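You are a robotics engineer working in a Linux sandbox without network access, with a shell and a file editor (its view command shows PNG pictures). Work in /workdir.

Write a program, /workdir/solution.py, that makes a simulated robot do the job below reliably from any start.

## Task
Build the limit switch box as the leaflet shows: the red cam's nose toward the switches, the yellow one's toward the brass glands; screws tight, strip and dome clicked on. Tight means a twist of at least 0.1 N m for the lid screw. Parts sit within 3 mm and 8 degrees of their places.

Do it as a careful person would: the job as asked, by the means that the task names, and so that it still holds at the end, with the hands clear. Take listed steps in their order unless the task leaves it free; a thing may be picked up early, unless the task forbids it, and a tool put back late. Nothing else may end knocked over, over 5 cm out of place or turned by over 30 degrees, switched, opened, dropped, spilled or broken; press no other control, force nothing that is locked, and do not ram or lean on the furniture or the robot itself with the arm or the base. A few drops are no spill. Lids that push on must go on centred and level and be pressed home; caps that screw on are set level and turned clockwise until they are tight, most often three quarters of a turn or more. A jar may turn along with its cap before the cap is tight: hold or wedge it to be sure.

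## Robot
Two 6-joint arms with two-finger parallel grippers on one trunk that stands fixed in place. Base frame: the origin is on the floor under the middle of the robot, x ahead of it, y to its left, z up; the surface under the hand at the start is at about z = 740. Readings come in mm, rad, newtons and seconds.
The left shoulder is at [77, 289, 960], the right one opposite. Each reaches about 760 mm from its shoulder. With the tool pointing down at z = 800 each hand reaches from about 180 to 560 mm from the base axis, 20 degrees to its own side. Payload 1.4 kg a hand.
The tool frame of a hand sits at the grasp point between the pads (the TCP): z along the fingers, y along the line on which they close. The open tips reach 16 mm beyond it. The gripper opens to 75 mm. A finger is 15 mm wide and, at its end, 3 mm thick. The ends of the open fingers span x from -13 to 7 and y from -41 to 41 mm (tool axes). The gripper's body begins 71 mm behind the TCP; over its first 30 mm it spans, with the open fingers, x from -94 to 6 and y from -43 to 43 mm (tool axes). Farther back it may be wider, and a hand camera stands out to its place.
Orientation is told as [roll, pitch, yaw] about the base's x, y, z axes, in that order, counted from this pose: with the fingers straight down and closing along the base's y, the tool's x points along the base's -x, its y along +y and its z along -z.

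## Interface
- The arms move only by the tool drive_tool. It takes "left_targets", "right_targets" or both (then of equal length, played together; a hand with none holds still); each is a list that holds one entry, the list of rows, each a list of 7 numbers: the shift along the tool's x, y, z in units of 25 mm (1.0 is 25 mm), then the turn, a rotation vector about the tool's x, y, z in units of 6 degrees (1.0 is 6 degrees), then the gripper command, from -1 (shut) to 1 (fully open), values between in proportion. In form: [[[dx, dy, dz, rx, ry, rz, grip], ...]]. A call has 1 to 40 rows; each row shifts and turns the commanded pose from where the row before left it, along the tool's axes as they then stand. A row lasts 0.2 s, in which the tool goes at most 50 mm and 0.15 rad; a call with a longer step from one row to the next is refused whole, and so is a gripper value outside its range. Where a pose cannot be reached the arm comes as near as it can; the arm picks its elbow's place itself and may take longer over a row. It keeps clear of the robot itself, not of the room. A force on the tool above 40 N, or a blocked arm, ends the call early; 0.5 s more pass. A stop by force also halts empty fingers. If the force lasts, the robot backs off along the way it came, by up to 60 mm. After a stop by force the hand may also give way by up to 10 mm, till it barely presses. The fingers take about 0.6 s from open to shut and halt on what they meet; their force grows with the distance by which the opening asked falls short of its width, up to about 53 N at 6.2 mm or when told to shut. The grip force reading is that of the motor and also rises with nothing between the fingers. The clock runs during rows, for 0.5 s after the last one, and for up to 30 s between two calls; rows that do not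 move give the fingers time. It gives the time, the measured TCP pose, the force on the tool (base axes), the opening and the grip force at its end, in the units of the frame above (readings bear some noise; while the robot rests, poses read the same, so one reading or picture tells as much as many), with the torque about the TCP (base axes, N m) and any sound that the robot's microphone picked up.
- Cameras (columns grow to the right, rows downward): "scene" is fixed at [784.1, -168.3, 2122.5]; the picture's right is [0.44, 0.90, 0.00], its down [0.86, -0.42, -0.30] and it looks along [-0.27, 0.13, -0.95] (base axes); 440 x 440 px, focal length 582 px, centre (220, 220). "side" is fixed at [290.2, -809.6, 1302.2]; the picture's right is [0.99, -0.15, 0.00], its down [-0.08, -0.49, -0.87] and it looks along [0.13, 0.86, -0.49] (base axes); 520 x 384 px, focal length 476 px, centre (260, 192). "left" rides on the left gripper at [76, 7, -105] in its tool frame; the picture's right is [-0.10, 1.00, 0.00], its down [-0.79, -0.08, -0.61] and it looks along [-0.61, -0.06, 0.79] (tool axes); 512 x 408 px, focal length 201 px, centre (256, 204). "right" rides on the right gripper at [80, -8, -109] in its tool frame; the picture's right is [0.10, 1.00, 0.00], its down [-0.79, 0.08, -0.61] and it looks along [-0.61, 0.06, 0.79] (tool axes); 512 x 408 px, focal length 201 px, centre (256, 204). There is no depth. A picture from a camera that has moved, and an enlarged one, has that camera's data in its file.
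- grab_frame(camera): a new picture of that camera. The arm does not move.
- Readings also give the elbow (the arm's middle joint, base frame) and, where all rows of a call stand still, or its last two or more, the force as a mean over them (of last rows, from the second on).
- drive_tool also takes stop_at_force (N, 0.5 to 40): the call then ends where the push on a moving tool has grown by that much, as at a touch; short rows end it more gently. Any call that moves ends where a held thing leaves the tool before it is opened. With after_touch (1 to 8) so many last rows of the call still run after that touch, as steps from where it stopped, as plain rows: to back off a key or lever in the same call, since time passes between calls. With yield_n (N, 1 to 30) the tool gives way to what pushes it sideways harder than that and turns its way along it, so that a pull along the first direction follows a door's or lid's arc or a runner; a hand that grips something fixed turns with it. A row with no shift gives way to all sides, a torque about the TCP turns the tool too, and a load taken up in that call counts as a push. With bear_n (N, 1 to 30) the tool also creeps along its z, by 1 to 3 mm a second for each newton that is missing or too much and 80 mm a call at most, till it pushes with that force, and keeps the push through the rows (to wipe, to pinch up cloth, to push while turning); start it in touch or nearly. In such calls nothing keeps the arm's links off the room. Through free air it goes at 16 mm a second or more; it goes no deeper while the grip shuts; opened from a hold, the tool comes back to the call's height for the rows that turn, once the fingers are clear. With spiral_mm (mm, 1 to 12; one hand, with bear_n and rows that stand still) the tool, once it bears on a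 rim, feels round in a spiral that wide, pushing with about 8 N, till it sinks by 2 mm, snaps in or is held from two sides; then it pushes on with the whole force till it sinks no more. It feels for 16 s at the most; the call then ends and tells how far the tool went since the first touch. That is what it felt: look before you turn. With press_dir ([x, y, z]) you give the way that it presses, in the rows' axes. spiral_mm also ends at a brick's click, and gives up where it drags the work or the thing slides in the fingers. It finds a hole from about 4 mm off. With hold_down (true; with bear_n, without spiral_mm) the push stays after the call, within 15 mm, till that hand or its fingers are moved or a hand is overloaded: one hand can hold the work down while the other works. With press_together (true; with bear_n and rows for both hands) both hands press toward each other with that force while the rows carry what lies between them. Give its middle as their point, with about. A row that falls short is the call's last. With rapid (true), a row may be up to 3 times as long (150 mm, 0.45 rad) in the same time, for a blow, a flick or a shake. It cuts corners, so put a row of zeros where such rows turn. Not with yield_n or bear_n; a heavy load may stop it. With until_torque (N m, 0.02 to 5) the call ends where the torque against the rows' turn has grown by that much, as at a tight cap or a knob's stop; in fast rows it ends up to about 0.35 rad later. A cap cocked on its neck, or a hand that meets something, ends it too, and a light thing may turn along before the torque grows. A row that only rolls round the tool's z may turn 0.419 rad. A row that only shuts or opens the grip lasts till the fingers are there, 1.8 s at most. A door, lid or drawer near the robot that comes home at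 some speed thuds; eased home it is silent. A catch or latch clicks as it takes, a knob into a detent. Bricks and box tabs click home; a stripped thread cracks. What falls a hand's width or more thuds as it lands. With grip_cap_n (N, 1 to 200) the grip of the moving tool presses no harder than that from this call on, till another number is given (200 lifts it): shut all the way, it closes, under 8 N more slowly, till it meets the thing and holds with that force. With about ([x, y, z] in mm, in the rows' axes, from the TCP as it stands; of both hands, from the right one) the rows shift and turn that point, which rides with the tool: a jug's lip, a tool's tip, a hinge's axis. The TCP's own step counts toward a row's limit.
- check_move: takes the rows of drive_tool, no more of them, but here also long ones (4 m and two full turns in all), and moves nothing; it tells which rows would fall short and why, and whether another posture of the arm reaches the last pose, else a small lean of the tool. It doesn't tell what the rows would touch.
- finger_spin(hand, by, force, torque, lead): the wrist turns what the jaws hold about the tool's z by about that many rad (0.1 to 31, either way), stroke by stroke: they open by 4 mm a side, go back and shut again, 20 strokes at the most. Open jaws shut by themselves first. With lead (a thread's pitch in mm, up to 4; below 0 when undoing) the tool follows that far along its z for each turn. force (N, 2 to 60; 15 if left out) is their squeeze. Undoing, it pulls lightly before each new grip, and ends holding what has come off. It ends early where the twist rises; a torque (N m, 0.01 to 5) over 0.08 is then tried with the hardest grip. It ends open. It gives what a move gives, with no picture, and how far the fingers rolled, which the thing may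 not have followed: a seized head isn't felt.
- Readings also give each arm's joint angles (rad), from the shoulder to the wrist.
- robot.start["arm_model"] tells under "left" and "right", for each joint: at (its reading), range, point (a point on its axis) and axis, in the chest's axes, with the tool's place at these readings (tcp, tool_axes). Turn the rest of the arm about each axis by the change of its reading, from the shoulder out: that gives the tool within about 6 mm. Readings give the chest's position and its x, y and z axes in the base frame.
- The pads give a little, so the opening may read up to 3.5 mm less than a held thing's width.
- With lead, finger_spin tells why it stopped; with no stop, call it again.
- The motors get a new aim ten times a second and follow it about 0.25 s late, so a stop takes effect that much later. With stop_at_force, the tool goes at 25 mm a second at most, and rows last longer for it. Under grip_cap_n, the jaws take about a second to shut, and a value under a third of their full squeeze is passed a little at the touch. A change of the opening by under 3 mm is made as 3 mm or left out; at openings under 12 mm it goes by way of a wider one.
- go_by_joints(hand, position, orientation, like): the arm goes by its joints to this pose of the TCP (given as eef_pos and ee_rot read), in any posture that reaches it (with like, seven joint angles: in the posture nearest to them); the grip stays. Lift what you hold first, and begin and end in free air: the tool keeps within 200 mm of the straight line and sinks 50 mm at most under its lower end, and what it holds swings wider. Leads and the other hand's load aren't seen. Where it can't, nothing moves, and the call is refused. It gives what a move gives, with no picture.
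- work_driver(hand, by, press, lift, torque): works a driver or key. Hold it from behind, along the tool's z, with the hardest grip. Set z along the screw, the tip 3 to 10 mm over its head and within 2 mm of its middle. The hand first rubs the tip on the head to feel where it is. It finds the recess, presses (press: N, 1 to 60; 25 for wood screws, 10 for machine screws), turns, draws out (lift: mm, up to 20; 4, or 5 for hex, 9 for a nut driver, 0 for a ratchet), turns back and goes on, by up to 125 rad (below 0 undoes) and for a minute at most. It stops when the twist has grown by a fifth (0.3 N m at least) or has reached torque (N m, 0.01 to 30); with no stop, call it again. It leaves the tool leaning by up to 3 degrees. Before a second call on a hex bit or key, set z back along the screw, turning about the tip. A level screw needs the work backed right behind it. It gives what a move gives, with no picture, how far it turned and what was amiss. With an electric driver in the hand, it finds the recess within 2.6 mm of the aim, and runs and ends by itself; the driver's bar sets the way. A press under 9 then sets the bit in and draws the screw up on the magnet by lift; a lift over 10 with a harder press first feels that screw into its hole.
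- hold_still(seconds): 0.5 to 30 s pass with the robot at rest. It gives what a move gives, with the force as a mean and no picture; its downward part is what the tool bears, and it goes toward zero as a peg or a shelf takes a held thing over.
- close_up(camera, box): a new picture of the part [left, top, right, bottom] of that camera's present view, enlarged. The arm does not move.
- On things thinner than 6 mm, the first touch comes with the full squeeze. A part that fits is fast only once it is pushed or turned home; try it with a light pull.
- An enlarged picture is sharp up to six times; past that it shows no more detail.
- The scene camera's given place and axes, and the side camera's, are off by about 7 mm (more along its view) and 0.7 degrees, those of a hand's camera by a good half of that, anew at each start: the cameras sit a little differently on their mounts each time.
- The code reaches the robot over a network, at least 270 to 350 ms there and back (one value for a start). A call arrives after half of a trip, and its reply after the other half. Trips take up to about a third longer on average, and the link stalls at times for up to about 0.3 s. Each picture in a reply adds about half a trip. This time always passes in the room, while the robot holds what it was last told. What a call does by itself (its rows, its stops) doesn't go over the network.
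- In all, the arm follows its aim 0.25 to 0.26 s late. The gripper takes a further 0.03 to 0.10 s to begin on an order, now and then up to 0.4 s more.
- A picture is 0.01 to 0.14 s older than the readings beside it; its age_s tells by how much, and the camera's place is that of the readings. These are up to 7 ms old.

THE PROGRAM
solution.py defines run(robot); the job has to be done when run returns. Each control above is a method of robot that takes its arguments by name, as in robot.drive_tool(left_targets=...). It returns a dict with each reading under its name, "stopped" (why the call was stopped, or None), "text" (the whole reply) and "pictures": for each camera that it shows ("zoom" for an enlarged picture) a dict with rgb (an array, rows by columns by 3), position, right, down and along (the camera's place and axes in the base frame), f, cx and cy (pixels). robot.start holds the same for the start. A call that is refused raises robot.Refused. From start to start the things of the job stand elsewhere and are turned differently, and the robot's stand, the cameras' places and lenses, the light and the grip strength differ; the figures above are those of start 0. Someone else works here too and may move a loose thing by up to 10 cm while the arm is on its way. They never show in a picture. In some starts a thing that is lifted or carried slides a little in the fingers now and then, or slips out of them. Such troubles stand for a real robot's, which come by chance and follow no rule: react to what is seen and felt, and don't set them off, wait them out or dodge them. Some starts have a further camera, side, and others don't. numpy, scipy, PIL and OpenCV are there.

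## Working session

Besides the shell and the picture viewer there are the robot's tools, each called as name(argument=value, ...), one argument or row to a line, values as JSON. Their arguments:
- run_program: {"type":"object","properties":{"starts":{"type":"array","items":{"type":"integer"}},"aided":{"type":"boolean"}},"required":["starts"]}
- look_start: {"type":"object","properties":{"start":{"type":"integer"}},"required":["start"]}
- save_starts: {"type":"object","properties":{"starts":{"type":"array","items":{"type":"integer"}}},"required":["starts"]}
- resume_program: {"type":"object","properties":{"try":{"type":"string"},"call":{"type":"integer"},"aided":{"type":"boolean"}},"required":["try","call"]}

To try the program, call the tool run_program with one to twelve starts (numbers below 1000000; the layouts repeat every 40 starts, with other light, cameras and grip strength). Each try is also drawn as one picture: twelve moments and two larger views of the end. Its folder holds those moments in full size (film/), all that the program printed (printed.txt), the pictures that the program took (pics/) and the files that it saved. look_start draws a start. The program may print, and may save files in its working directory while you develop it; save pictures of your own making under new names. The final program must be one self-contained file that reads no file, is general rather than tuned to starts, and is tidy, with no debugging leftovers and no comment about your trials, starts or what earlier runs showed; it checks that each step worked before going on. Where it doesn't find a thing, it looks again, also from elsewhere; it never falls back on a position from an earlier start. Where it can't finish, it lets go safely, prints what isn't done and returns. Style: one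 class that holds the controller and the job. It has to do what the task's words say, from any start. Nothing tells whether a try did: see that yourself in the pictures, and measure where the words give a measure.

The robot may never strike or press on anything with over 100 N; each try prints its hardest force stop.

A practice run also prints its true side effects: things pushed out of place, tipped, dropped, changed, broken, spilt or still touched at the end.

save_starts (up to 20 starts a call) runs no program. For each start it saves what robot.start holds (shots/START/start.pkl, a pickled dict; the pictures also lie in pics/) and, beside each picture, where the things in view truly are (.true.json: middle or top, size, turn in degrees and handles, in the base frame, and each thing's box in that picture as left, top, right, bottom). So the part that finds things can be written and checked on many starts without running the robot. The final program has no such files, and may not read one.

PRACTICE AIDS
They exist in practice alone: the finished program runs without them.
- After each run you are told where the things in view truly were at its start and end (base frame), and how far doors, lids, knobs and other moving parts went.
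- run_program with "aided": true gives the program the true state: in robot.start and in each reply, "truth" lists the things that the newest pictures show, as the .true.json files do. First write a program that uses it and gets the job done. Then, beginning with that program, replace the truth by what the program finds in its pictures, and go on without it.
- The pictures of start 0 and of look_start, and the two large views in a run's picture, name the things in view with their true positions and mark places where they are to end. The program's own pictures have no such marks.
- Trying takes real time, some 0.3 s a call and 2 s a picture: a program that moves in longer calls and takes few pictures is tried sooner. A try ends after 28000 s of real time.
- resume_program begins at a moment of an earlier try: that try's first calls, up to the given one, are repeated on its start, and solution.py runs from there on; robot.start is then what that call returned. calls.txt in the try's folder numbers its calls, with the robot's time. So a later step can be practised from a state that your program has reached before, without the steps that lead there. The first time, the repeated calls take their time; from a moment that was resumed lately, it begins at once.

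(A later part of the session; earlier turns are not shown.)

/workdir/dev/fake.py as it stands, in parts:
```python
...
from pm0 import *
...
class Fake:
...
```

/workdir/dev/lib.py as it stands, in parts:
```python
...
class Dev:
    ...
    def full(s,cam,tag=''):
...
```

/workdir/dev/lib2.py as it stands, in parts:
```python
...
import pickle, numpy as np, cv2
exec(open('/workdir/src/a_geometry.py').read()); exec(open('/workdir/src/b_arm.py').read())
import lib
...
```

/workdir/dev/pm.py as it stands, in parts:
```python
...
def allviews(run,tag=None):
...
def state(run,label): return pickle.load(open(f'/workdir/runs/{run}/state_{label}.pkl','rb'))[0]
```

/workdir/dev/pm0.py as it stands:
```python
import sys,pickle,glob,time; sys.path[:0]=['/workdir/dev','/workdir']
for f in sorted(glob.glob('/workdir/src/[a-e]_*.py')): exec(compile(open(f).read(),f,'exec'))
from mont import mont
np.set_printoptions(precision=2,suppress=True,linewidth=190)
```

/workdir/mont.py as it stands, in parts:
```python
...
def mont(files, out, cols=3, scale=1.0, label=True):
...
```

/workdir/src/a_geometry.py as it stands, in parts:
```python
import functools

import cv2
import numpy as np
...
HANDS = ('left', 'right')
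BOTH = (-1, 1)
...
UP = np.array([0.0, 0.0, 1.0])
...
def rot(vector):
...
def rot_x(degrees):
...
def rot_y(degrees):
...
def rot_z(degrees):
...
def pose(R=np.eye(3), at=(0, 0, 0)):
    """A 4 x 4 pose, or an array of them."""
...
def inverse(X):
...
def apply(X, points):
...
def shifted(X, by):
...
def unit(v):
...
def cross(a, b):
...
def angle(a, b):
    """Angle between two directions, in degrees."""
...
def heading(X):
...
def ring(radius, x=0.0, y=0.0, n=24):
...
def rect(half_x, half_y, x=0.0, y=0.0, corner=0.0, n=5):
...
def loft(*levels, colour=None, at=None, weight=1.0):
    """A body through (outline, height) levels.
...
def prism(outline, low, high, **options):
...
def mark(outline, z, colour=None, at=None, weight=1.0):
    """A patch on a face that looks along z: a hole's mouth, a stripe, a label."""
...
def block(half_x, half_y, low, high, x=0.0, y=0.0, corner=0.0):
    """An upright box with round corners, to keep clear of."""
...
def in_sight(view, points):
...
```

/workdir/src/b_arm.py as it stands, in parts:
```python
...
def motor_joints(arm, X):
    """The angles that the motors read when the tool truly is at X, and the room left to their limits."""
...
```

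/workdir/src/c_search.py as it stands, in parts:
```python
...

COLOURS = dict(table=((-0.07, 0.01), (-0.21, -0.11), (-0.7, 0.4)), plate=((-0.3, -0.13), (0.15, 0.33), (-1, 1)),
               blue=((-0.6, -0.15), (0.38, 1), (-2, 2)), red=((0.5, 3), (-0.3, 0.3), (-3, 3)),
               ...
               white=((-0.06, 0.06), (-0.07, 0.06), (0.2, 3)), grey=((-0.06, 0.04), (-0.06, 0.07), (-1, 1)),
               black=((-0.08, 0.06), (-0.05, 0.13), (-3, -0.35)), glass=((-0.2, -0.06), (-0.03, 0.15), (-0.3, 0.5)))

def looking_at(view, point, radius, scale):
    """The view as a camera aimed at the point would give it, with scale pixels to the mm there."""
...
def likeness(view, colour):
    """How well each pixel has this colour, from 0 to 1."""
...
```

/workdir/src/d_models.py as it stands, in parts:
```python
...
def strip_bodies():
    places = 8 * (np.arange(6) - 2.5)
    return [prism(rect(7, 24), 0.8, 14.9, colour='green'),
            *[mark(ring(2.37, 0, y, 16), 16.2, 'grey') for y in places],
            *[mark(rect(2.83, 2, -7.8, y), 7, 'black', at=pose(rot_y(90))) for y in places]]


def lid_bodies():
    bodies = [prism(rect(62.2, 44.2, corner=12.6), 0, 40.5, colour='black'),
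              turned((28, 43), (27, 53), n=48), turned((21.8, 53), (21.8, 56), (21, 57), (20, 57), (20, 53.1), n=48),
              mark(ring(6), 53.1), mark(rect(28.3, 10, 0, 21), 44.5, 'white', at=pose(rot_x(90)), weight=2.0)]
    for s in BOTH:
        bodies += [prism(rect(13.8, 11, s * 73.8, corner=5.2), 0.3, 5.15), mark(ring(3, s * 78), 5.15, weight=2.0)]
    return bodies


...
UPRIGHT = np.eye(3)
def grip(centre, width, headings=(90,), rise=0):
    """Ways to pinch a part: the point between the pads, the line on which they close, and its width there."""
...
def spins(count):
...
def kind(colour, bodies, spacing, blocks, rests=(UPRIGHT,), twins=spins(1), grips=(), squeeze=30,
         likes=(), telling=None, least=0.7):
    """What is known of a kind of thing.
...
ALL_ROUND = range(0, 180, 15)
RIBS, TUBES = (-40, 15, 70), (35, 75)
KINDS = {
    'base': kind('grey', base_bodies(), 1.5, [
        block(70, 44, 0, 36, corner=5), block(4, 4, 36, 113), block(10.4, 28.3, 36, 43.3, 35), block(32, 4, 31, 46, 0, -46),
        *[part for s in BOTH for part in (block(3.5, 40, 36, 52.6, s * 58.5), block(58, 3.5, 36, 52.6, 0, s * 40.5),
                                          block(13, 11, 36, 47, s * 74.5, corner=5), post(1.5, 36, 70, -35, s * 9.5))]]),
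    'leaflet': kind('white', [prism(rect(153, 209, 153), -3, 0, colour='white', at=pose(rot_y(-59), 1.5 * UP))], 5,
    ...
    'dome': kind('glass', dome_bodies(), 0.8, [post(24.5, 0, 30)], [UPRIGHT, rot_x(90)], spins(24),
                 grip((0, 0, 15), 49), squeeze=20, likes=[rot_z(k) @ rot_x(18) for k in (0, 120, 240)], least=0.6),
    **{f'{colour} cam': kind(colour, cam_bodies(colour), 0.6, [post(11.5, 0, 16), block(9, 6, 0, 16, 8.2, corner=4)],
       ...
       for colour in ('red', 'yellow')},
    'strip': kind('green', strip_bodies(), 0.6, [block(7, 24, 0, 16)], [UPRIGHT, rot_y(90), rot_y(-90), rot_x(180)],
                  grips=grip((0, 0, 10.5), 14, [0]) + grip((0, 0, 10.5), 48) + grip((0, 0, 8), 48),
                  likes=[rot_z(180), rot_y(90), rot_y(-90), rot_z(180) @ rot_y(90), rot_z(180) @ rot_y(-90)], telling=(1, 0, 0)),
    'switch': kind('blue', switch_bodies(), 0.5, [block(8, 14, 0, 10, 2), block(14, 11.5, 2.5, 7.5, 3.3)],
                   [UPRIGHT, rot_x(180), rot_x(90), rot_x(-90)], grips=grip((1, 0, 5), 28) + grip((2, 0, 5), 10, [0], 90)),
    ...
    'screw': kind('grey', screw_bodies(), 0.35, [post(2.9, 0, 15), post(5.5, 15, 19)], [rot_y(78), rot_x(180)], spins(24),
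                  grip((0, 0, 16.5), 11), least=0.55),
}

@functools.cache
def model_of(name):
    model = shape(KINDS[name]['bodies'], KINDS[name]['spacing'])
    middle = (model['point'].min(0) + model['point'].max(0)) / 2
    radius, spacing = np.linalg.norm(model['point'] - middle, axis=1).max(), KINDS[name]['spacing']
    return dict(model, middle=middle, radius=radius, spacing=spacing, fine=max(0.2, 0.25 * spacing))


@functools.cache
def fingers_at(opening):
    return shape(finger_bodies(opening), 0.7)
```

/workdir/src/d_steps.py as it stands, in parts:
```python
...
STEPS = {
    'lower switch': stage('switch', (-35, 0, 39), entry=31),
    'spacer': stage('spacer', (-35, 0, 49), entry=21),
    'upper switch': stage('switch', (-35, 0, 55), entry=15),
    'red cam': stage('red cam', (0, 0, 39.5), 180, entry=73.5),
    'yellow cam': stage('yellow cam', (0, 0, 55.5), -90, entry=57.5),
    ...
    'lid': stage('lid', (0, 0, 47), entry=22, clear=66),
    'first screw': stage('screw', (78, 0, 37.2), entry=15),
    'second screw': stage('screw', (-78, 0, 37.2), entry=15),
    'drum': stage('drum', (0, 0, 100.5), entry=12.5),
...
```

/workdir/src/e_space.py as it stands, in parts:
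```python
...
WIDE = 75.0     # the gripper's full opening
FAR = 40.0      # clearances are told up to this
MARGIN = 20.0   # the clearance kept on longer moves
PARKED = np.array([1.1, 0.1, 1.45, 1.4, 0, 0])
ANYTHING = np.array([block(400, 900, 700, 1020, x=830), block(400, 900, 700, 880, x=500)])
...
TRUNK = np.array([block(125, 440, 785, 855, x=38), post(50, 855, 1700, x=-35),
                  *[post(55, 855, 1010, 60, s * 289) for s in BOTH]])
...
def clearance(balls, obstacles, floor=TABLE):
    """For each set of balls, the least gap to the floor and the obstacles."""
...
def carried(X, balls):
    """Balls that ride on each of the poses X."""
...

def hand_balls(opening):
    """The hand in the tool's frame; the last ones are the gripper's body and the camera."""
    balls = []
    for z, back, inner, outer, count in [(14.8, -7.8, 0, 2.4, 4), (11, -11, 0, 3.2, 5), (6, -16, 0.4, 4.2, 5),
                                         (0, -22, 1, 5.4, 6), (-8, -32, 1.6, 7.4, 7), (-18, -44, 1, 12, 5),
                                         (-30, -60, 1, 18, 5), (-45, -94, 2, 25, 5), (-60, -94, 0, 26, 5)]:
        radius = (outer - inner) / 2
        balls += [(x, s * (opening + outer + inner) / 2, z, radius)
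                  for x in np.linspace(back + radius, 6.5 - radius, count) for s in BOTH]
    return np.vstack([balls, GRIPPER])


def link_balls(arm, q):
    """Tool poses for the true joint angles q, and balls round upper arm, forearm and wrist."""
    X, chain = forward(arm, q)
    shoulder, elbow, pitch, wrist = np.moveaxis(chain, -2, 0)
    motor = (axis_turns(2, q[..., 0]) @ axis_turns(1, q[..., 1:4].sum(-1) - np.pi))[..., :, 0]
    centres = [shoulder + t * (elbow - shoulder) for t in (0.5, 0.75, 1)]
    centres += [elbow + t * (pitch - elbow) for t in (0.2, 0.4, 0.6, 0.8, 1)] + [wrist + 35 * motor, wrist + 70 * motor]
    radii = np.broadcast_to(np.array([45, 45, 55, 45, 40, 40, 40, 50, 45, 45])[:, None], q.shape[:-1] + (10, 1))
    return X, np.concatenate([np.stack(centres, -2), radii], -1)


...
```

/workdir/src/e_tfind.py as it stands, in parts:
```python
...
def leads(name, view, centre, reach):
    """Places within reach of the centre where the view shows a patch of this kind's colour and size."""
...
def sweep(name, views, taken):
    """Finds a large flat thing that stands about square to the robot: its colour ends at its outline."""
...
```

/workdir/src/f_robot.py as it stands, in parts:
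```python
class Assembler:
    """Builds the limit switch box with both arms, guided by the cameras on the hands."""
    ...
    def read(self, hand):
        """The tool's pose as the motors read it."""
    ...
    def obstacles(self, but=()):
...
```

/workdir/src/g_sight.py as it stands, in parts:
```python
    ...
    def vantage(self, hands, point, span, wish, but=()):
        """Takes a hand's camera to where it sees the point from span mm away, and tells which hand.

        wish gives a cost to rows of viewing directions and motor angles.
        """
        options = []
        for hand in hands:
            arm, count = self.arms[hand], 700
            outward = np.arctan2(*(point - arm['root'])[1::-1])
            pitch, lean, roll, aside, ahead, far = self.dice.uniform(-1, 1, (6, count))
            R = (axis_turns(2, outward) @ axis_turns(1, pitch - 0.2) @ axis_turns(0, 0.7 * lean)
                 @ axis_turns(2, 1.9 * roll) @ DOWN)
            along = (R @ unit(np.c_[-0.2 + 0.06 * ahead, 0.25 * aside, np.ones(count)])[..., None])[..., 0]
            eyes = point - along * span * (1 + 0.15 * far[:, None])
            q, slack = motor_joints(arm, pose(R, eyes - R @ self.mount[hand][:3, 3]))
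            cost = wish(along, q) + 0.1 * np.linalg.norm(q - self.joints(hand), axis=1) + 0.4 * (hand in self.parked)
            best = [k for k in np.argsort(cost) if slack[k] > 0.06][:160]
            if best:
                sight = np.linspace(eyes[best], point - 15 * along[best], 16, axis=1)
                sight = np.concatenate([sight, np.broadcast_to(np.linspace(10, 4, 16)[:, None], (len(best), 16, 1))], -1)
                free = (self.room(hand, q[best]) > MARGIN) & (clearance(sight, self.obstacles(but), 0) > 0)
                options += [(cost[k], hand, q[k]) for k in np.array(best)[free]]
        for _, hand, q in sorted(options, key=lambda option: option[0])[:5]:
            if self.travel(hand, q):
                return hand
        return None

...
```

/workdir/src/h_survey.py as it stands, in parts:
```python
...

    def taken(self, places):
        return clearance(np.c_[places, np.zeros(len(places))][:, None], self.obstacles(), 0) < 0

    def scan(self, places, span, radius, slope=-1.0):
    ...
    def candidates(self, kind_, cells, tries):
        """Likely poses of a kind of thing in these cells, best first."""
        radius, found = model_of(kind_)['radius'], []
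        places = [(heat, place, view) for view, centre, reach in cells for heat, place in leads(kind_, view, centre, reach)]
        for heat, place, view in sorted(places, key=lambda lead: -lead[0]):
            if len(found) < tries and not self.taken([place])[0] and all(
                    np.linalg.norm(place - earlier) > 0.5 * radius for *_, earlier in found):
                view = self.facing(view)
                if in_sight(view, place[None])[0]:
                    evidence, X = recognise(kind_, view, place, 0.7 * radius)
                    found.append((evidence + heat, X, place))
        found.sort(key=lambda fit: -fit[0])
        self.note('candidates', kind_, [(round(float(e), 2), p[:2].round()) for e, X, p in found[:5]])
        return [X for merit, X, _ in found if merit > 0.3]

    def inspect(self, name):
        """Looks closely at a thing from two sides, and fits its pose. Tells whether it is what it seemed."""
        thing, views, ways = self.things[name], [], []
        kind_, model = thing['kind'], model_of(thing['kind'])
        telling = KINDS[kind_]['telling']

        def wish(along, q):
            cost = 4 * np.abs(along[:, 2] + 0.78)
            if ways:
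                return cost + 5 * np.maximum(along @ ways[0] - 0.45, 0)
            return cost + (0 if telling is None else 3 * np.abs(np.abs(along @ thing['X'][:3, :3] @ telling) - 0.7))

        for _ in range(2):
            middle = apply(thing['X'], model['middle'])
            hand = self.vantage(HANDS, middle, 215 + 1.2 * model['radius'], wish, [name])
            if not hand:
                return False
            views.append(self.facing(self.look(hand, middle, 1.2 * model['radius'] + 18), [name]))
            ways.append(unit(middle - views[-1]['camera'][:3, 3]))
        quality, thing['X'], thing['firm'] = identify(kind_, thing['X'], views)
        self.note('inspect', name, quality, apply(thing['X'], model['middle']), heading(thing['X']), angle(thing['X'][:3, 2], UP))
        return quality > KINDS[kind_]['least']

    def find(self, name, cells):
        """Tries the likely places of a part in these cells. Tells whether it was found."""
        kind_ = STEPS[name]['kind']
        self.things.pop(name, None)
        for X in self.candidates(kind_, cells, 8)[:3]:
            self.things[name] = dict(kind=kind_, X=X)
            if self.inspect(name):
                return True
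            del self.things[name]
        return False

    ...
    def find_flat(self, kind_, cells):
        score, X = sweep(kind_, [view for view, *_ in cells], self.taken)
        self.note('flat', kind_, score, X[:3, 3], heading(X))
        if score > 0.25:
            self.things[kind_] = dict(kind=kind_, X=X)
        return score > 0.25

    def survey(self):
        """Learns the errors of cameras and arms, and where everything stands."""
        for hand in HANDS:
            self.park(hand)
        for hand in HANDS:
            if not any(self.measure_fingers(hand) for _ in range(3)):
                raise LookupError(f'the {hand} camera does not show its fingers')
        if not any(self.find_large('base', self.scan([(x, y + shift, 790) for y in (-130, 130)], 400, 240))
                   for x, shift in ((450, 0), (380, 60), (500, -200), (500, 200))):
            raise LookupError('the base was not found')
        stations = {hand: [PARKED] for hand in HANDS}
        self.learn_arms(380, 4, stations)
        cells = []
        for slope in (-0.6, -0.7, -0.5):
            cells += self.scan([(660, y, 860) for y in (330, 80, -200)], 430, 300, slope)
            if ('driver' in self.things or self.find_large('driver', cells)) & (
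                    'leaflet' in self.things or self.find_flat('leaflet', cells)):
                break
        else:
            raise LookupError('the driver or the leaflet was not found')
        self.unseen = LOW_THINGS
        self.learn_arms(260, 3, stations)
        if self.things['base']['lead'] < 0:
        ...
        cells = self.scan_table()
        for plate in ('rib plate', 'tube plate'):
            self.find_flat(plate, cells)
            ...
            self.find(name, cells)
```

View /tmp/a.png

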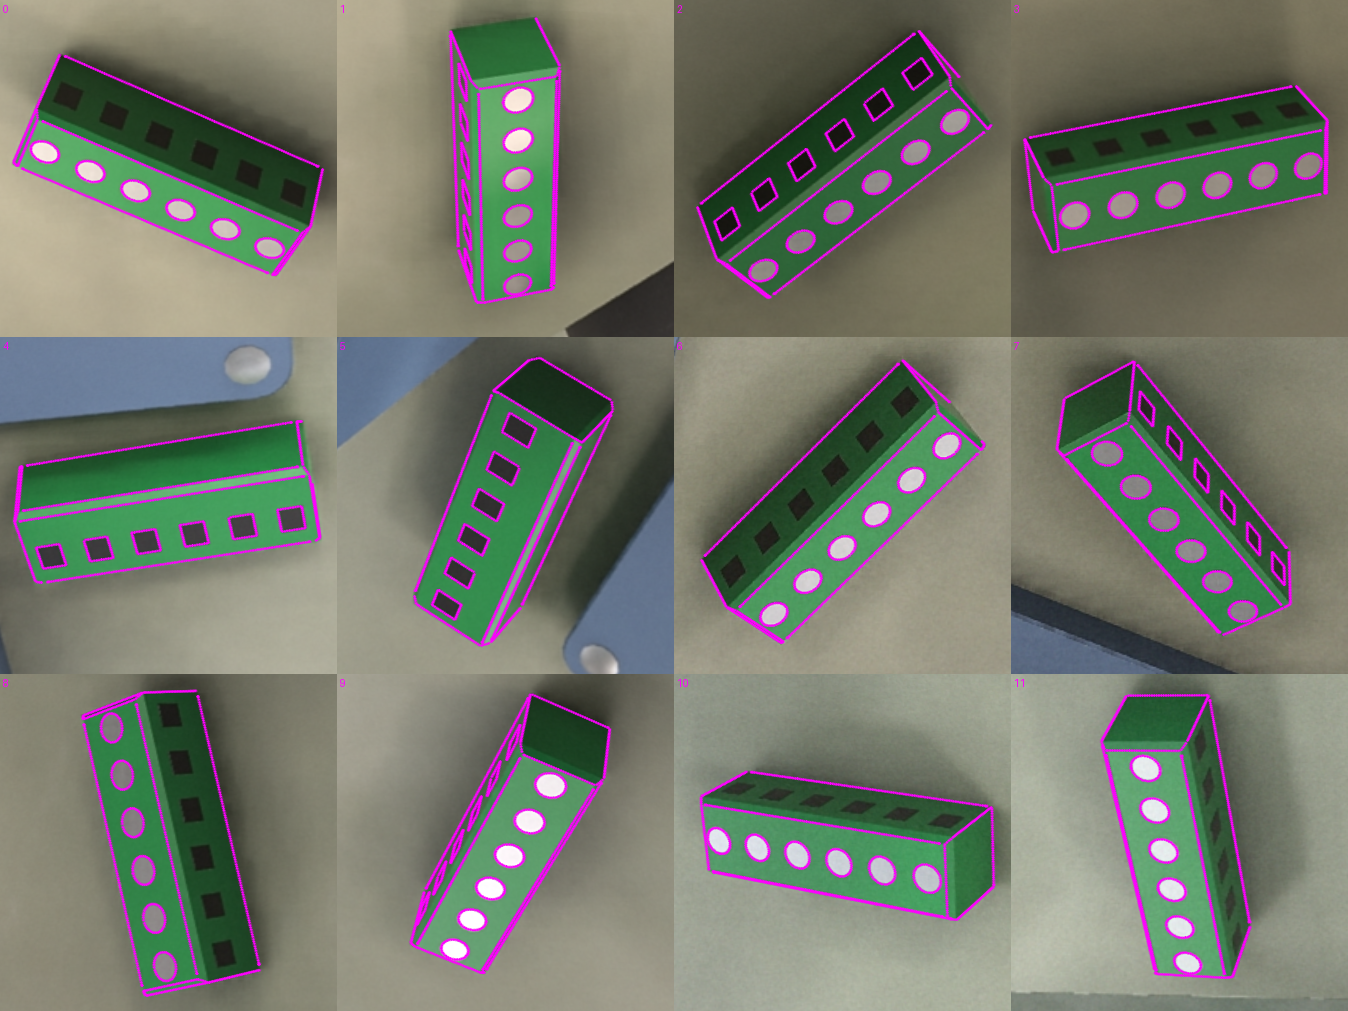

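```bash
cd /workdir && export OMP_NUM_THREADS=1 OPENBLAS_NUM_THREADS=1 && python3 - <<'EOF'
p='/workdir/src/d_models.py'; s=open(p).read()
old=s[s.index("    return [prism(rect(7, 24), 0.8, 14.9"):s.index("def lid_bodies")]
s=s.replace(old,'''    return [loft((rect(6, 23), 0), (rect(7, 24), 1), (rect(7, 24), 14.8), (rect(6, 23), 16), colour='green'),
            *[mark(ring(2.39, 0, y, 16), 16.05, 'grey') for y in places],
            *[mark(rect(2.4, 2, -9.55, y), 7, 'black', at=pose(rot_z(turn) @ rot_y(90))) for y in places for turn in (0, 180)]]


''')
old=s[s.index("    'strip': kind("):s.index("    'switch': kind(")]
s=s.replace(old,'''    'strip': kind('green', strip_bodies(), 0.6, [block(7, 24, 0, 16)], [UPRIGHT, rot_y(90), rot_x(180)], spins(2),
                  grip((0, 0, 10.5), 14, [0]) + grip((0, 0, 10.5), 48) + grip((0, 0, 8), 48),
                  likes=[rot_y(turn) for turn in (90, 180, 270)]),
''')
open(p,'w').write(s)
EOF
cat > /tmp/t.py <<'EOF'
import sys; sys.path.insert(0,'/workdir/dev')
from pm import *
ims=[]
for run,P in (('012_start33',[478,-243,765]),('012_start6',[519,-224,765]),('012_start0',[443,-130,760]),('012_start17',[258,-369,760]),('012_start10',[421,-544,760])):
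    P=np.array(P,float); V=[v for v in allviews(run) if v['radius']==125]; v=min(V,key=lambda v:np.linalg.norm(v['point']-P))
    a=looking_at(v,P,60,2); likeness(a,'glass'); ims.append(a['rgb']); H=np.dstack(a['hues']); r=np.hypot(*np.mgrid[-120:121,-120:121])/2
    print(run,np.percentile(H[r<20],[15,50,85],axis=0).T.round(2).tolist(),np.percentile(H[(r>35)&(r<45)],[15,50,85],axis=0).T.round(2).tolist())
    print([(round(float(h),2),p[:2].round()) for h,p in leads('dome',v,v['point'],106)])
mont(ims,'/tmp/a.png',5,1)
EOF
python3 /tmp/t.py
```

```text
012_start33 [[-0.13, -0.11, -0.1], [0.02, 0.03, 0.05], [-0.07, 0.01, 0.05]] [[-0.18, -0.17, -0.14], [0.09, 0.14, 0.14], [-0.32, -0.22, -0.11]]
[(0.3, array([ 477., -248.])), (0.31, array([ 453., -181.])), (0.3, array([ 510., -176.]))]
012_start6 [[-0.13, -0.12, -0.11], [0.03, 0.05, 0.05], [0.11, 0.15, 0.2]] [[-0.17, -0.16, -0.03], [-0.16, 0.13, 0.14], [-0.17, -0.08, 0.16]]
[(0.24, array([ 448., -267.])), (0.42, array([ 524., -210.])), (0.05, array([ 405., -162.])), (0.05, array([ 381., -133.])), (0.04, array([ 448., -129.]))]
012_start0 [[-0.11, -0.1, -0.09], [-0.03, -0.02, 0.03], [-0.06, -0.01, 0.02]] [[-0.17, -0.03, -0.02], [-0.18, -0.16, 0.13], [-0.25, -0.09, 0.03]]
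[(0.3, array([ 400., -243.])), (0.26, array([ 510., -234.])), (0.29, array([ 396., -200.])), (0.42, array([ 443., -124.]))]
012_start17 [[-0.11, -0.1, -0.09], [-0.04, -0.03, -0.03], [0.08, 0.1, 0.13]] [[-0.04, -0.03, -0.03], [-0.17, -0.16, -0.15], [0.06, 0.13, 0.17]]
[(0.39, array([ 344., -409.])), (0.65, array([ 259., -366.])), (0.31, array([ 349., -333.]))]
012_start10 [[-0.11, -0.1, -0.09], [-0.04, -0.03, -0.03], [-0.16, -0.13, -0.11]] [[-0.03, -0.02, -0.02], [-0.17, -0.17, -0.16], [-0.1, -0.03, 0.01]]
[(0.65, array([ 420., -546.])), (0.47, array([ 400., -460.]))]
```

View /tmp/a.png

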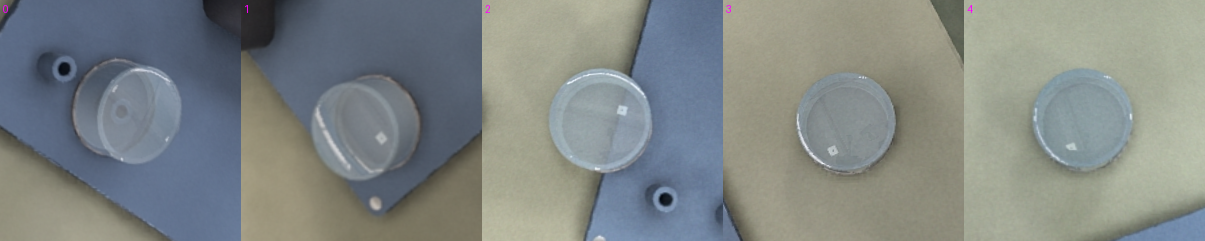

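```bash
cd /workdir && export OMP_NUM_THREADS=1 OPENBLAS_NUM_THREADS=1 && python3 - <<'EOF'
p='/workdir/src/c_search.py'; s=open(p).read()
s=s.replace("plate=((-0.3, -0.13), (0.15, 0.33), (-1, 1))","plate=((-0.3, -0.14), (0.12, 0.33), (-1, 1))").replace("glass=((-0.2, -0.06), (-0.03, 0.15), (-0.3, 0.5))","glass=((-0.14, -0.08), (-0.05, 0.05), (-0.3, 0.5))")
open(p,'w').write(s)
p='/workdir/src/g_sight.py'; s=open(p).read()
s=s.replace("(clearance(sight, self.obstacles(but), 0) > 0)","(\n                    clearance(sight, [(np.eye(4), TRUNK), *self.obstacles(but)], 0) > 0)")
s=s.replace("np.linspace(10, 4, 16)","np.linspace(10, 5, 16)")
open(p,'w').write(s)
p='/workdir/src/h_survey.py'; s=open(p).read()
s=s.replace('''    def taken(self, places):
        return clearance(np.c_[places, np.zeros(len(places))][:, None], self.obstacles(), 0) < 0
''','''    def taken(self, places, margin=0, but=PLATES):
        """Which of the places lie within a known thing."""
        return clearance(np.c_[places, np.zeros(len(places))][:, None], self.obstacles(but), 0) < margin
''')
s=s.replace("not self.taken([place])[0] and all(","not self.taken([place], 6)[0] and all(")
s=s.replace("sweep(kind_, [view for view, *_ in cells], self.taken)","sweep(kind_, [view for view, *_ in cells], lambda places: self.taken(places, but=()))")
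s=s.replace("        return quality > KINDS[kind_]['least']","        middle = apply(thing['X'], model['middle'])\n        return quality > KINDS[kind_]['least'] and not self.taken([middle], but=[name, *PLATES])[0]")
s=s.replace('''        for X in self.candidates(kind_, cells, 8)[:3]:
''','''        likely = self.candidates(kind_, cells, 8)
        for X in likely[:3] + likely[:1]:
''')
s=s.replace("for plate in ('rib plate', 'tube plate'):","for plate in PLATES:")
open(p,'w').write(s)
p='/workdir/src/d_models.py'; s=open(p).read()
s=s.replace("RIBS, TUBES =","PLATES = ('rib plate', 'tube plate')\nRIBS, TUBES =")
s=s.replace("grip((0, 0, 16.5), 11), least=0.55)","grip((0, 0, 16.5), 11), least=0.65)").replace("(0, 120, 240)], least=0.6)","(0, 120, 240)], least=0.65)")
open(p,'w').write(s)
EOF
cat > /tmp/t.py <<'EOF'
import sys; sys.path.insert(0,'/workdir/dev')
from pm import *
from fake import Assembler, Fake
for s in (0,6,15,17,33,10):
    run=f'012_start{s}'; a=Assembler(Fake(s)); S=state(run,'survey'); a.things={k:v for k,v in S['things'].items() if k not in STEPS}
    cells=[(v,v['point'],106) for v in allviews(run) if v['radius']==125]
    a.note=lambda *x: print(s,x[1],[(e,*map(int,p)) for e,p in x[2]][:4]) if x[1] in('dome','screw','switch') else None
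    for n in sorted(STEPS, key=lambda name: -model_of(STEPS[name]['kind'])['radius']):
        if n in('second screw','upper switch'): continue
        c=a.candidates(STEPS[n]['kind'],cells,8); a.things[n]=dict(kind=STEPS[n]['kind'],X=S['things'].get(n,dict(X=c[0]))['X'])
EOF
python3 /tmp/t.py
```

```text
0 dome [(1.11, 443, -129), (0.18, 325, 349), (0.13, 467, 364), (0.1, 340, 165)]
0 switch [(1.44, 381, 275), (1.33, 452, 244)]
0 screw [(0.66, 422, -67), (0.65, 658, -189), (0.46, 391, -352), (0.43, 382, -150)]
6 dome [(1.15, 524, -219), (0.16, 292, 99), (0.13, 420, 311), (0.1, 340, -210)]
6 switch [(1.23, 408, 182), (1.13, 366, 244), (0.2, 359, 232)]
6 screw [(0.74, 259, -318), (0.67, 259, 12), (0.66, 537, 81), (0.66, 543, 77)]
15 dome [(1.18, 400, -309), (0.14, 329, 486), (0.13, 600, -205), (0.11, 306, 486)]
15 switch [(1.29, 425, 360), (1.26, 383, 412)]
15 screw [(0.85, 382, -176), (0.56, 534, 177), (0.5, 198, 329), (0.49, 311, 483)]
17 dome [(1.24, 259, -366), (0.08, 330, 88), (0.06, 330, 207), (0.02, 335, -423)]
17 switch [(1.47, 381, 194), (1.37, 400, 124)]
17 screw [(0.68, 281, 16), (0.64, 489, -209), (0.49, 190, -62), (0.46, 325, 77)]
33 dome [(1.22, 486, -248), (0.28, 467, -261), (0.15, 348, 316), (0.11, 486, 340)]
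33 switch [(1.32, 393, 192), (1.31, 437, 232)]
33 screw [(0.79, 518, -406), (0.71, 449, -64), (0.56, 489, 340), (0.48, 520, 146)]
10 dome [(1.17, 420, -546), (0.12, 381, -470), (0.1, 400, -280), (0.03, 396, 42)]
10 switch [(1.27, 491, 85)]
10 screw [(0.74, 395, -23), (0.64, 335, -231), (0.47, 565, 220), (0.47, 415, 236)]
```

```bash
cd /workdir && export OMP_NUM_THREADS=1 OPENBLAS_NUM_THREADS=1 && python3 - <<'EOF'
p='/workdir/src/h_survey.py'; s=open(p).read()
s=s.replace("not self.taken([place], 6)[0]","not self.taken([place - 4 * UP], 6)[0]").replace("in_sight(view, place[None])[0]","in_sight(view, place[None] + 8 * UP)[0]")
open(p,'w').write(s)
p='/workdir/src/a_geometry.py'; s=open(p).read()
s=s.replace("import functools\n","import functools\nimport itertools\n")
open(p,'w').write(s)
p='/workdir/src/d_steps.py'; s=open(p).read()
s=s.replace("(78, 0, 37.2), entry=15","(78, 0, 45), entry=7.3").replace("(-78, 0, 37.2), entry=15","(-78, 0, 45), entry=7.3")
open(p,'w').write(s)
p='/workdir/src/e_space.py'; s=open(p).read()
s=s.replace('''def link_balls(''','''@functools.cache
def holds(name):
    """The ways to hold a kind of part: the tool's poses in the part's frame, the part's width there, and a cost."""
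    ways = []
    for centre, line, width in KINDS[name]['grips']:
        across = unit(cross(line, UP if abs(line[2]) < 0.9 else np.array([1.0, 0, 0])))
        for side, turn, (aside, depth) in itertools.product(BOTH, range(0, 360, 15), PAD_POINTS):
            along = rot(line * np.radians(turn)) @ across
            R = np.c_[cross(side * line, along), side * line, along]
            ways.append((pose(R, centre - R @ [aside, 0, 16 - depth]), width, 0.04 * (6 - depth) ** 2 + 0.02 * aside ** 2))
    tools, widths, costs = (np.array(column) for column in zip(*ways))
    balls = np.array([carried(tool, hand_balls(width + 1)) for tool, width in zip(tools, widths)])
    fits = clearance(balls, [(np.eye(4), KINDS[name]['blocks'])], -np.inf) > 0.2
    return tools[fits], widths[fits], costs[fits]


def link_balls(''')
s=s.replace("def hand_balls(opening)","@functools.lru_cache(64)\ndef hand_balls(opening)")
s=s.replace("PARKED =","PAD_POINTS = [(0, 6), (0, 4), (0, 2), (3, 4), (3.5, 2.5), (-3, 4)]     # across the pad, and from its end\nPARKED =")
open(p,'w').write(s)
EOF
cat > src/i_plan.py <<'EOF'

    # ------------------------------------------------------------ planning a grip

    def trouble(self, hand, tools, openings, rises, but):
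        """What it costs to work at each tool pose, coming down from the rises above it: infinite if it cannot be done."""
        room, slack = np.full(len(tools), FAR), np.where(tools[:, 2, 2] < -0.4, 1.0, 0.0)
        for rise in rises:
            left = np.flatnonzero((room > 0.7) & (slack > 0.05))
            q, spare = motor_joints(self.arms[hand], shifted(tools[left], rise * way_out(tools[left])))
            slack[left] = np.minimum(slack[left], spare)
            for opening in set(openings[left]):
                these = (openings[left] == opening) & (spare > 0.05)
                if these.any():
                    gaps = self.room(hand, q[these], hand_balls(opening), but)
                    room[left[these]] = np.minimum(room[left[these]], gaps)
        cost = 1.5 * np.maximum(1 - room / 7, 0) ** 2 + 25 * np.maximum(0.3 - slack, 0) ** 2
        return np.where((room > 0.7) & (slack > 0.05), cost + 2 * (1 + tools[:, 2, 2]), np.inf)

    def pick_costs(self, hand, name, X, index):
        """For these holds of a part at X: the cost of picking it up, and its twin pose that allows this."""
        kind_ = STEPS[name]['kind']
        tools, widths, costs = (column[index] for column in holds(kind_))
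        twins = X @ KINDS[kind_]['twins']
        cost = self.trouble(hand, (twins[:, None] @ tools).reshape(-1, 4, 4), np.tile(np.minimum(widths + 11, WIDE), len(twins)),
                            (0, HOVER, 10, 30), [name]).reshape(len(twins), -1)
        return cost.min(0) + costs, twins[cost.argmin(0)]

    def seat_costs(self, hand, name):
        """For all holds of a part: the cost of bringing it to its seat, and the twin seat that allows this."""
        step, box = STEPS[name], self.things['base']['X']
        tools, widths, _ = holds(step['kind'])
        seats = step['seat'] @ KINDS[step['kind']]['twins']
        at = (box @ seats[:, None] @ tools).reshape(-1, 4, 4)
        level = np.abs(at[:, 2, 1]) < 0.1
        cost = np.full(len(at), np.inf)
        cost[level] = self.trouble(hand, at[level], np.tile(widths + 7, len(seats))[level],
                                   (0, step['clear'] + 30, 8, 20, 40), [name])
        cost = (cost + 8 * step['click'] * (1 + at[:, 2, 2])).reshape(len(seats), -1)
        return cost.min(0), seats[cost.argmin(0)]

    def settled(self, name):
        """A part's pose, raised or lowered till it rests on the table or a plate."""
        X = self.things[name]['X']
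        points = apply(X, model_of(self.things[name]['kind'])['point'])
        plates = [(self.things[plate]['X'], KINDS[plate]['blocks']) for plate in PLATES if plate in self.things]
        shifts = np.arange(-8, 8, 0.25)
        room = clearance(np.c_[points, np.zeros(len(points))] + shifts[:, None, None] * [0, 0, 1, 0], plates)
        return shifted(X, shifts[np.argmax(room > 0)] * UP) if room[0] < 0 < room[-1] else X

    def plan(self, name):
        """The best way to take a part straight to its seat, or None."""
        X, options = self.settled(name), []
        tools, widths, _ = holds(STEPS[name]['kind'])
        for hand in HANDS:
            seat_cost, seats = self.seat_costs(hand, name)
            index = np.flatnonzero(np.isfinite(seat_cost))
            if len(index):
                pick_cost, poses = self.pick_costs(hand, name, X, index)
                best = np.argmin(pick_cost + seat_cost[index])
                k = index[best]
                options.append(dict(cost=pick_cost[best] + seat_cost[k], hand=hand, tool=tools[k], width=widths[k],
                                    twin=inverse(X) @ poses[best], seat=seats[k]))
        best = min(options, key=lambda option: option['cost'], default=None)
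        return best if best and np.isfinite(best['cost']) else None
EOF
python3 - <<'EOF'
p='/workdir/src/e_space.py'; s=open(p).read()
s=s.replace('''def link_balls(''','''def way_out(tools):
    """The way that is nearest to straight up for each tool, with the fingers moving in their own plane."""
    return unit(UP - tools[..., 2:3, 1] * tools[..., :3, 1])


def link_balls(''')
s=s.replace("PAD_POINTS =","HOVER = 72.0    # how far above a part on the table such a move ends\nPAD_POINTS =")
open(p,'w').write(s)
EOF
cat > dev/t_plan.py <<'EOF'
import sys; sys.path.insert(0,'/workdir/dev')
from pm import *
from fake import Assembler, Fake
for s in (0,6,15,17,33,10):
    run=f'012_start{s}'; a=Assembler(Fake(s)); S=state(run,'survey'); a.__dict__.update(S); out=''
    for n in STEPS:
        if n not in a.things: continue
        t0=time.time(); p=a.plan(n)
        if p: T=p['seat']@p['tool']; out+=f"{n}:{p['hand'][0]} {p['cost']:.1f} w{p['width']} t{angle(T[:3,2],-UP)*np.sign(T[2,0]):.0f} h{heading(T):.0f} {time.time()-t0:.1f}s; "
        else: out+=f'{n}: NONE {time.time()-t0:.1f}s; '
        a.things[n]['X']=a.things['base']['X']@STEPS[n]['seat']
    print(s,out)
print({k:len(holds(k)[0]) for k in set(v['kind'] for v in STEPS.values())})
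EOF
python3 dev/t_plan.py
```

```text
0 lower switch: NONE 0.1s; spacer: NONE 0.2s; upper switch:l 1.3 w28 t-0 h180 0.1s; red cam: NONE 0.5s; yellow cam:l 1.5 w23 t-15 h-105 0.6s; strip:l 1.6 w48 t-15 h180 0.2s; lid:r 1.6 w55 t-45 h-30 0.4s; first screw:r 4.4 w11 t60 h165 0.3s; second screw: NONE 0.5s; drum:l 0.8 w38 t15 h105 0.9s; dome:l 0.7 w49 t15 h105 0.9s; 
6 lower switch: NONE 0.1s; spacer: NONE 0.2s; upper switch: NONE 0.1s; red cam:r 1.3 w23 t-0 h-0 0.7s; strip:l 5.1 w14 t-45 h90 0.2s; lid:r 0.8 w55 t-30 h-165 0.2s; first screw: NONE 0.7s; second screw:r 4.2 w11 t60 h15 0.5s; drum:r 0.2 w38 t0 h45 0.8s; dome:r 0.0 w49 t0 h15 1.0s; 
15 lower switch: NONE 0.1s; spacer: NONE 0.1s; upper switch:l 1.2 w28 t0 h-0 0.1s; red cam:l 0.3 w23 t0 h-0 0.3s; yellow cam:l 1.1 w23 t0 h90 0.5s; strip: NONE 0.1s; lid:l 0.2 w55 t0 h-45 0.2s; first screw: NONE 0.4s; second screw: NONE 0.4s; drum:l 0.2 w38 t0 h-90 0.9s; dome:r 3.5 w49 t-45 h60 0.7s; 
17 lower switch: NONE 0.1s; spacer: NONE 0.2s; upper switch:l 1.6 w28 t-0 h180 0.1s; red cam:l 0.5 w23 t-15 h-165 0.6s; yellow cam: NONE 0.4s; strip:r 1.5 w48 t0 h-0 0.2s; lid:r 0.3 w55 t-15 h-75 0.3s; first screw:r 3.1 w11 t-60 h-30 0.6s; second screw:r 3.3 w11 t-60 h-120 0.7s; drum:r 0.5 w38 t-15 h-15 1.0s; dome:r 0.0 w49 t-0 h-150 1.1s; 
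33 lower switch:l 1.9 w28 t-45 h180 0.1s; spacer: NONE 0.1s; upper switch:l 3.0 w28 t-45 h180 0.1s; red cam:r 1.8 w23 t-45 h180 0.2s; yellow cam: NONE 0.1s; strip:r 5.0 w48 t-45 h180 0.1s; lid:r 1.5 w55 t-45 h-105 0.1s; first screw: NONE 0.1s; second screw:r 3.5 w11 t-60 h-135 0.5s; drum:r 1.4 w38 t-30 h-135 0.3s; 
10 lower switch:r 3.0 w28 t-45 h-0 0.1s; spacer: NONE 0.2s; red cam:r 3.1 w23 t-15 h-165 0.4s; yellow cam: NONE 0.2s; strip:r 2.0 w48 t-15 h-0 0.1s; lid:r 0.9 w55 t-30 h-45 0.1s; first screw:r 3.8 w11 t60 h165 0.4s; second screw:r 3.3 w11 t-60 h-135 0.4s; drum:r 0.7 w38 t15 h30 0.5s; dome:r 0.7 w49 t15 h30 0.7s; 
{'switch': 576, 'yellow cam': 2880, 'spacer': 576, 'red cam': 2880, 'drum': 3456, 'lid': 576, 'dome': 288, 'screw': 288, 'strip': 864}
```

```bash
cd /workdir && export OMP_NUM_THREADS=1 OPENBLAS_NUM_THREADS=1 && sed -i 's/shifts\[np.argmax(room > 0)\] \* UP) if room\[0\] < 0 < room\[-1\]/shifts[np.argmax(room > 0.4)] * UP) if room[0] < 0.4 < room[-1]/' src/i_plan.py && cat > /tmp/t.py <<'EOF'
import sys; sys.path.insert(0,'/workdir/dev')
from pm import *
from fake import Assembler, Fake
import fake
for s in (0,6,15,17,33,10):
    run=f'012_start{s}'; a=Assembler(Fake(s)); S=state(run,'survey'); a.__dict__.update(S); print(s,a.things['base']['X'][:2,3].round(),round(heading(a.things['base']['X'])))
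    for n in STEPS:
        if n not in a.things: continue
        if not a.plan(n):
            T=holds(STEPS[n]['kind'])[0]; out=''
            lab=lambda c:sorted({(int(round(heading(t)/15)*15)%360,int(round(angle(t[:3,2],-UP)*np.sign(t[2,0]+1e-6)))) for t in T[np.isfinite(c)]})[:7]
            for h in HANDS:
                out+=f" {h[0]} seat {lab(a.seat_costs(h,n)[0])} pick {lab(a.pick_costs(h,n,a.settled(n),np.arange(len(T)))[0])}"
            print('   ',n,a.things[n]['X'][:2,3].round(),out.replace(', ',','))
        a.things[n]['X']=a.things['base']['X']@STEPS[n]['seat']
EOF
python3 /tmp/t.py | cut -c1-330
```

```text
0 [468.  79.] -60
    lower switch [377. 279.]  l seat [(180,-45),(180,-30),(180,-15),(180,0)] pick [] r seat [] pick []
    red cam [464. 464.]  l seat [(0,-60),(0,-45),(0,-30),(0,-15),(0,120),(0,135),(0,150)] pick [(15,-165),(15,-150),(165,-45),(165,-30),(165,-15),(165,0),(165,15)] r seat [(15,-150),(165,-60),(165,-45),(195,120),(195,135),(345,30)] pick []
    second screw [ 665. -184.]  l seat [(0,-60),(0,-45),(0,-30),(0,0),(0,30),(0,45),(180,-60)] pick [] r seat [(0,-60),(0,-45),(0,45),(0,60),(180,-60),(180,-45),(180,45)] pick []
6 [ 409. -108.] 92
    lower switch [412. 184.]  l seat [(0,-60),(0,-45),(0,-30)] pick [(180,-45),(180,0),(180,15)] r seat [(0,-15),(0,0),(180,-45),(180,-30),(180,-15),(180,0),(180,15)] pick []
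    spacer [544.  78.]  l seat [(0,-45),(0,-30),(0,135),(0,150),(180,-45),(180,-30),(180,135)] pick [] r seat [(0,-165),(0,-60),(0,-45),(0,-30),(0,-15),(0,0),(0,15)] pick []
    upper switch [368. 244.]  l seat [(0,-60),(0,-45),(0,-30)] pick [(180,-45),(180,-30),(180,-15)] r seat [(0,-15),(0,0),(0,15),(0,30),(0,45),(180,-60),(180,-45)] pick []
    first screw [ 274. -330.]  l seat [(0,-60),(0,-45),(0,-30),(0,0),(0,15),(0,30),(0,45)] pick [] r seat [(0,-60),(0,-45),(0,-15),(0,0),(0,15),(0,30),(0,45)] pick [(0,75),(180,75),(180,90)]
15 [355. 228.] 174
    lower switch [423. 360.]  l seat [(0,-60),(0,-45),(0,-30),(0,-15),(0,0)] pick [(0,15),(180,0)] r seat [] pick []
    spacer [554.  78.]  l seat [(0,-165),(0,-45),(0,-30),(0,-15),(0,0),(0,15),(0,135)] pick [] r seat [] pick []
    strip [484. 478.]  l seat [(0,-15),(0,0),(0,15),(90,-45),(90,15),(180,-15),(180,0)] pick [] r seat [(90,-60),(90,-45),(270,-60),(270,-45)] pick []
    first screw [ 381. -179.]  l seat [(0,-60),(0,-45),(0,0),(0,15),(0,30),(0,45),(0,60)] pick [] r seat [] pick []
    second screw [ 383. -181.]  l seat [(0,-15),(0,0),(0,15),(180,-15),(180,0),(180,15)] pick [(0,135),(180,135)] r seat [] pick [(0,135),(0,150),(0,165),(180,135),(180,150),(180,165)]
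17 [379. -61.] -91
    lower switch [378. 196.]  l seat [(180,-45),(180,-30),(180,-15),(180,0)] pick [] r seat [(0,-60),(0,-45),(0,-30),(0,-15),(0,0)] pick []
    yellow cam [501. 271.]  l seat [(0,-60),(0,-45),(0,-30),(0,-15),(0,120),(0,135),(0,150)] pick [(0,90),(15,90),(165,90),(180,90),(195,90),(345,90)] r seat [(0,-60),(0,-45),(0,-30),(0,-15),(0,0),(0,120),(0,135)] pick []
33 [573. -70.] -28
    spacer [296. 295.]  l seat [(0,-60),(0,-45),(0,-30),(0,120),(0,135),(0,150),(180,-60)] pick [(0,0),(0,180),(90,0),(90,180),(180,0),(180,180),(270,0)] r seat [(0,-60),(0,-45),(0,-30),(0,120),(0,135),(0,150),(180,-60)] pick []
    yellow cam [316. 375.]  l seat [] pick [(0,-165),(0,-150),(0,-45),(0,-30),(0,-15),(0,0),(0,15)] r seat [(0,-60),(0,-45),(0,120),(0,135),(15,-60),(15,-45),(15,120)] pick []
    first screw [ 528. -396.]  l seat [] pick [] r seat [] pick [(0,-75),(0,-60),(0,45),(0,60),(0,75),(180,-75),(180,-60)]
10 [ 531. -163.] -87
    yellow cam [596. -33.]  l seat [(15,120),(345,-60)] pick [] r seat [(0,-60),(0,-45),(0,-30),(0,-15),(0,120),(0,135),(0,150)] pick []
```

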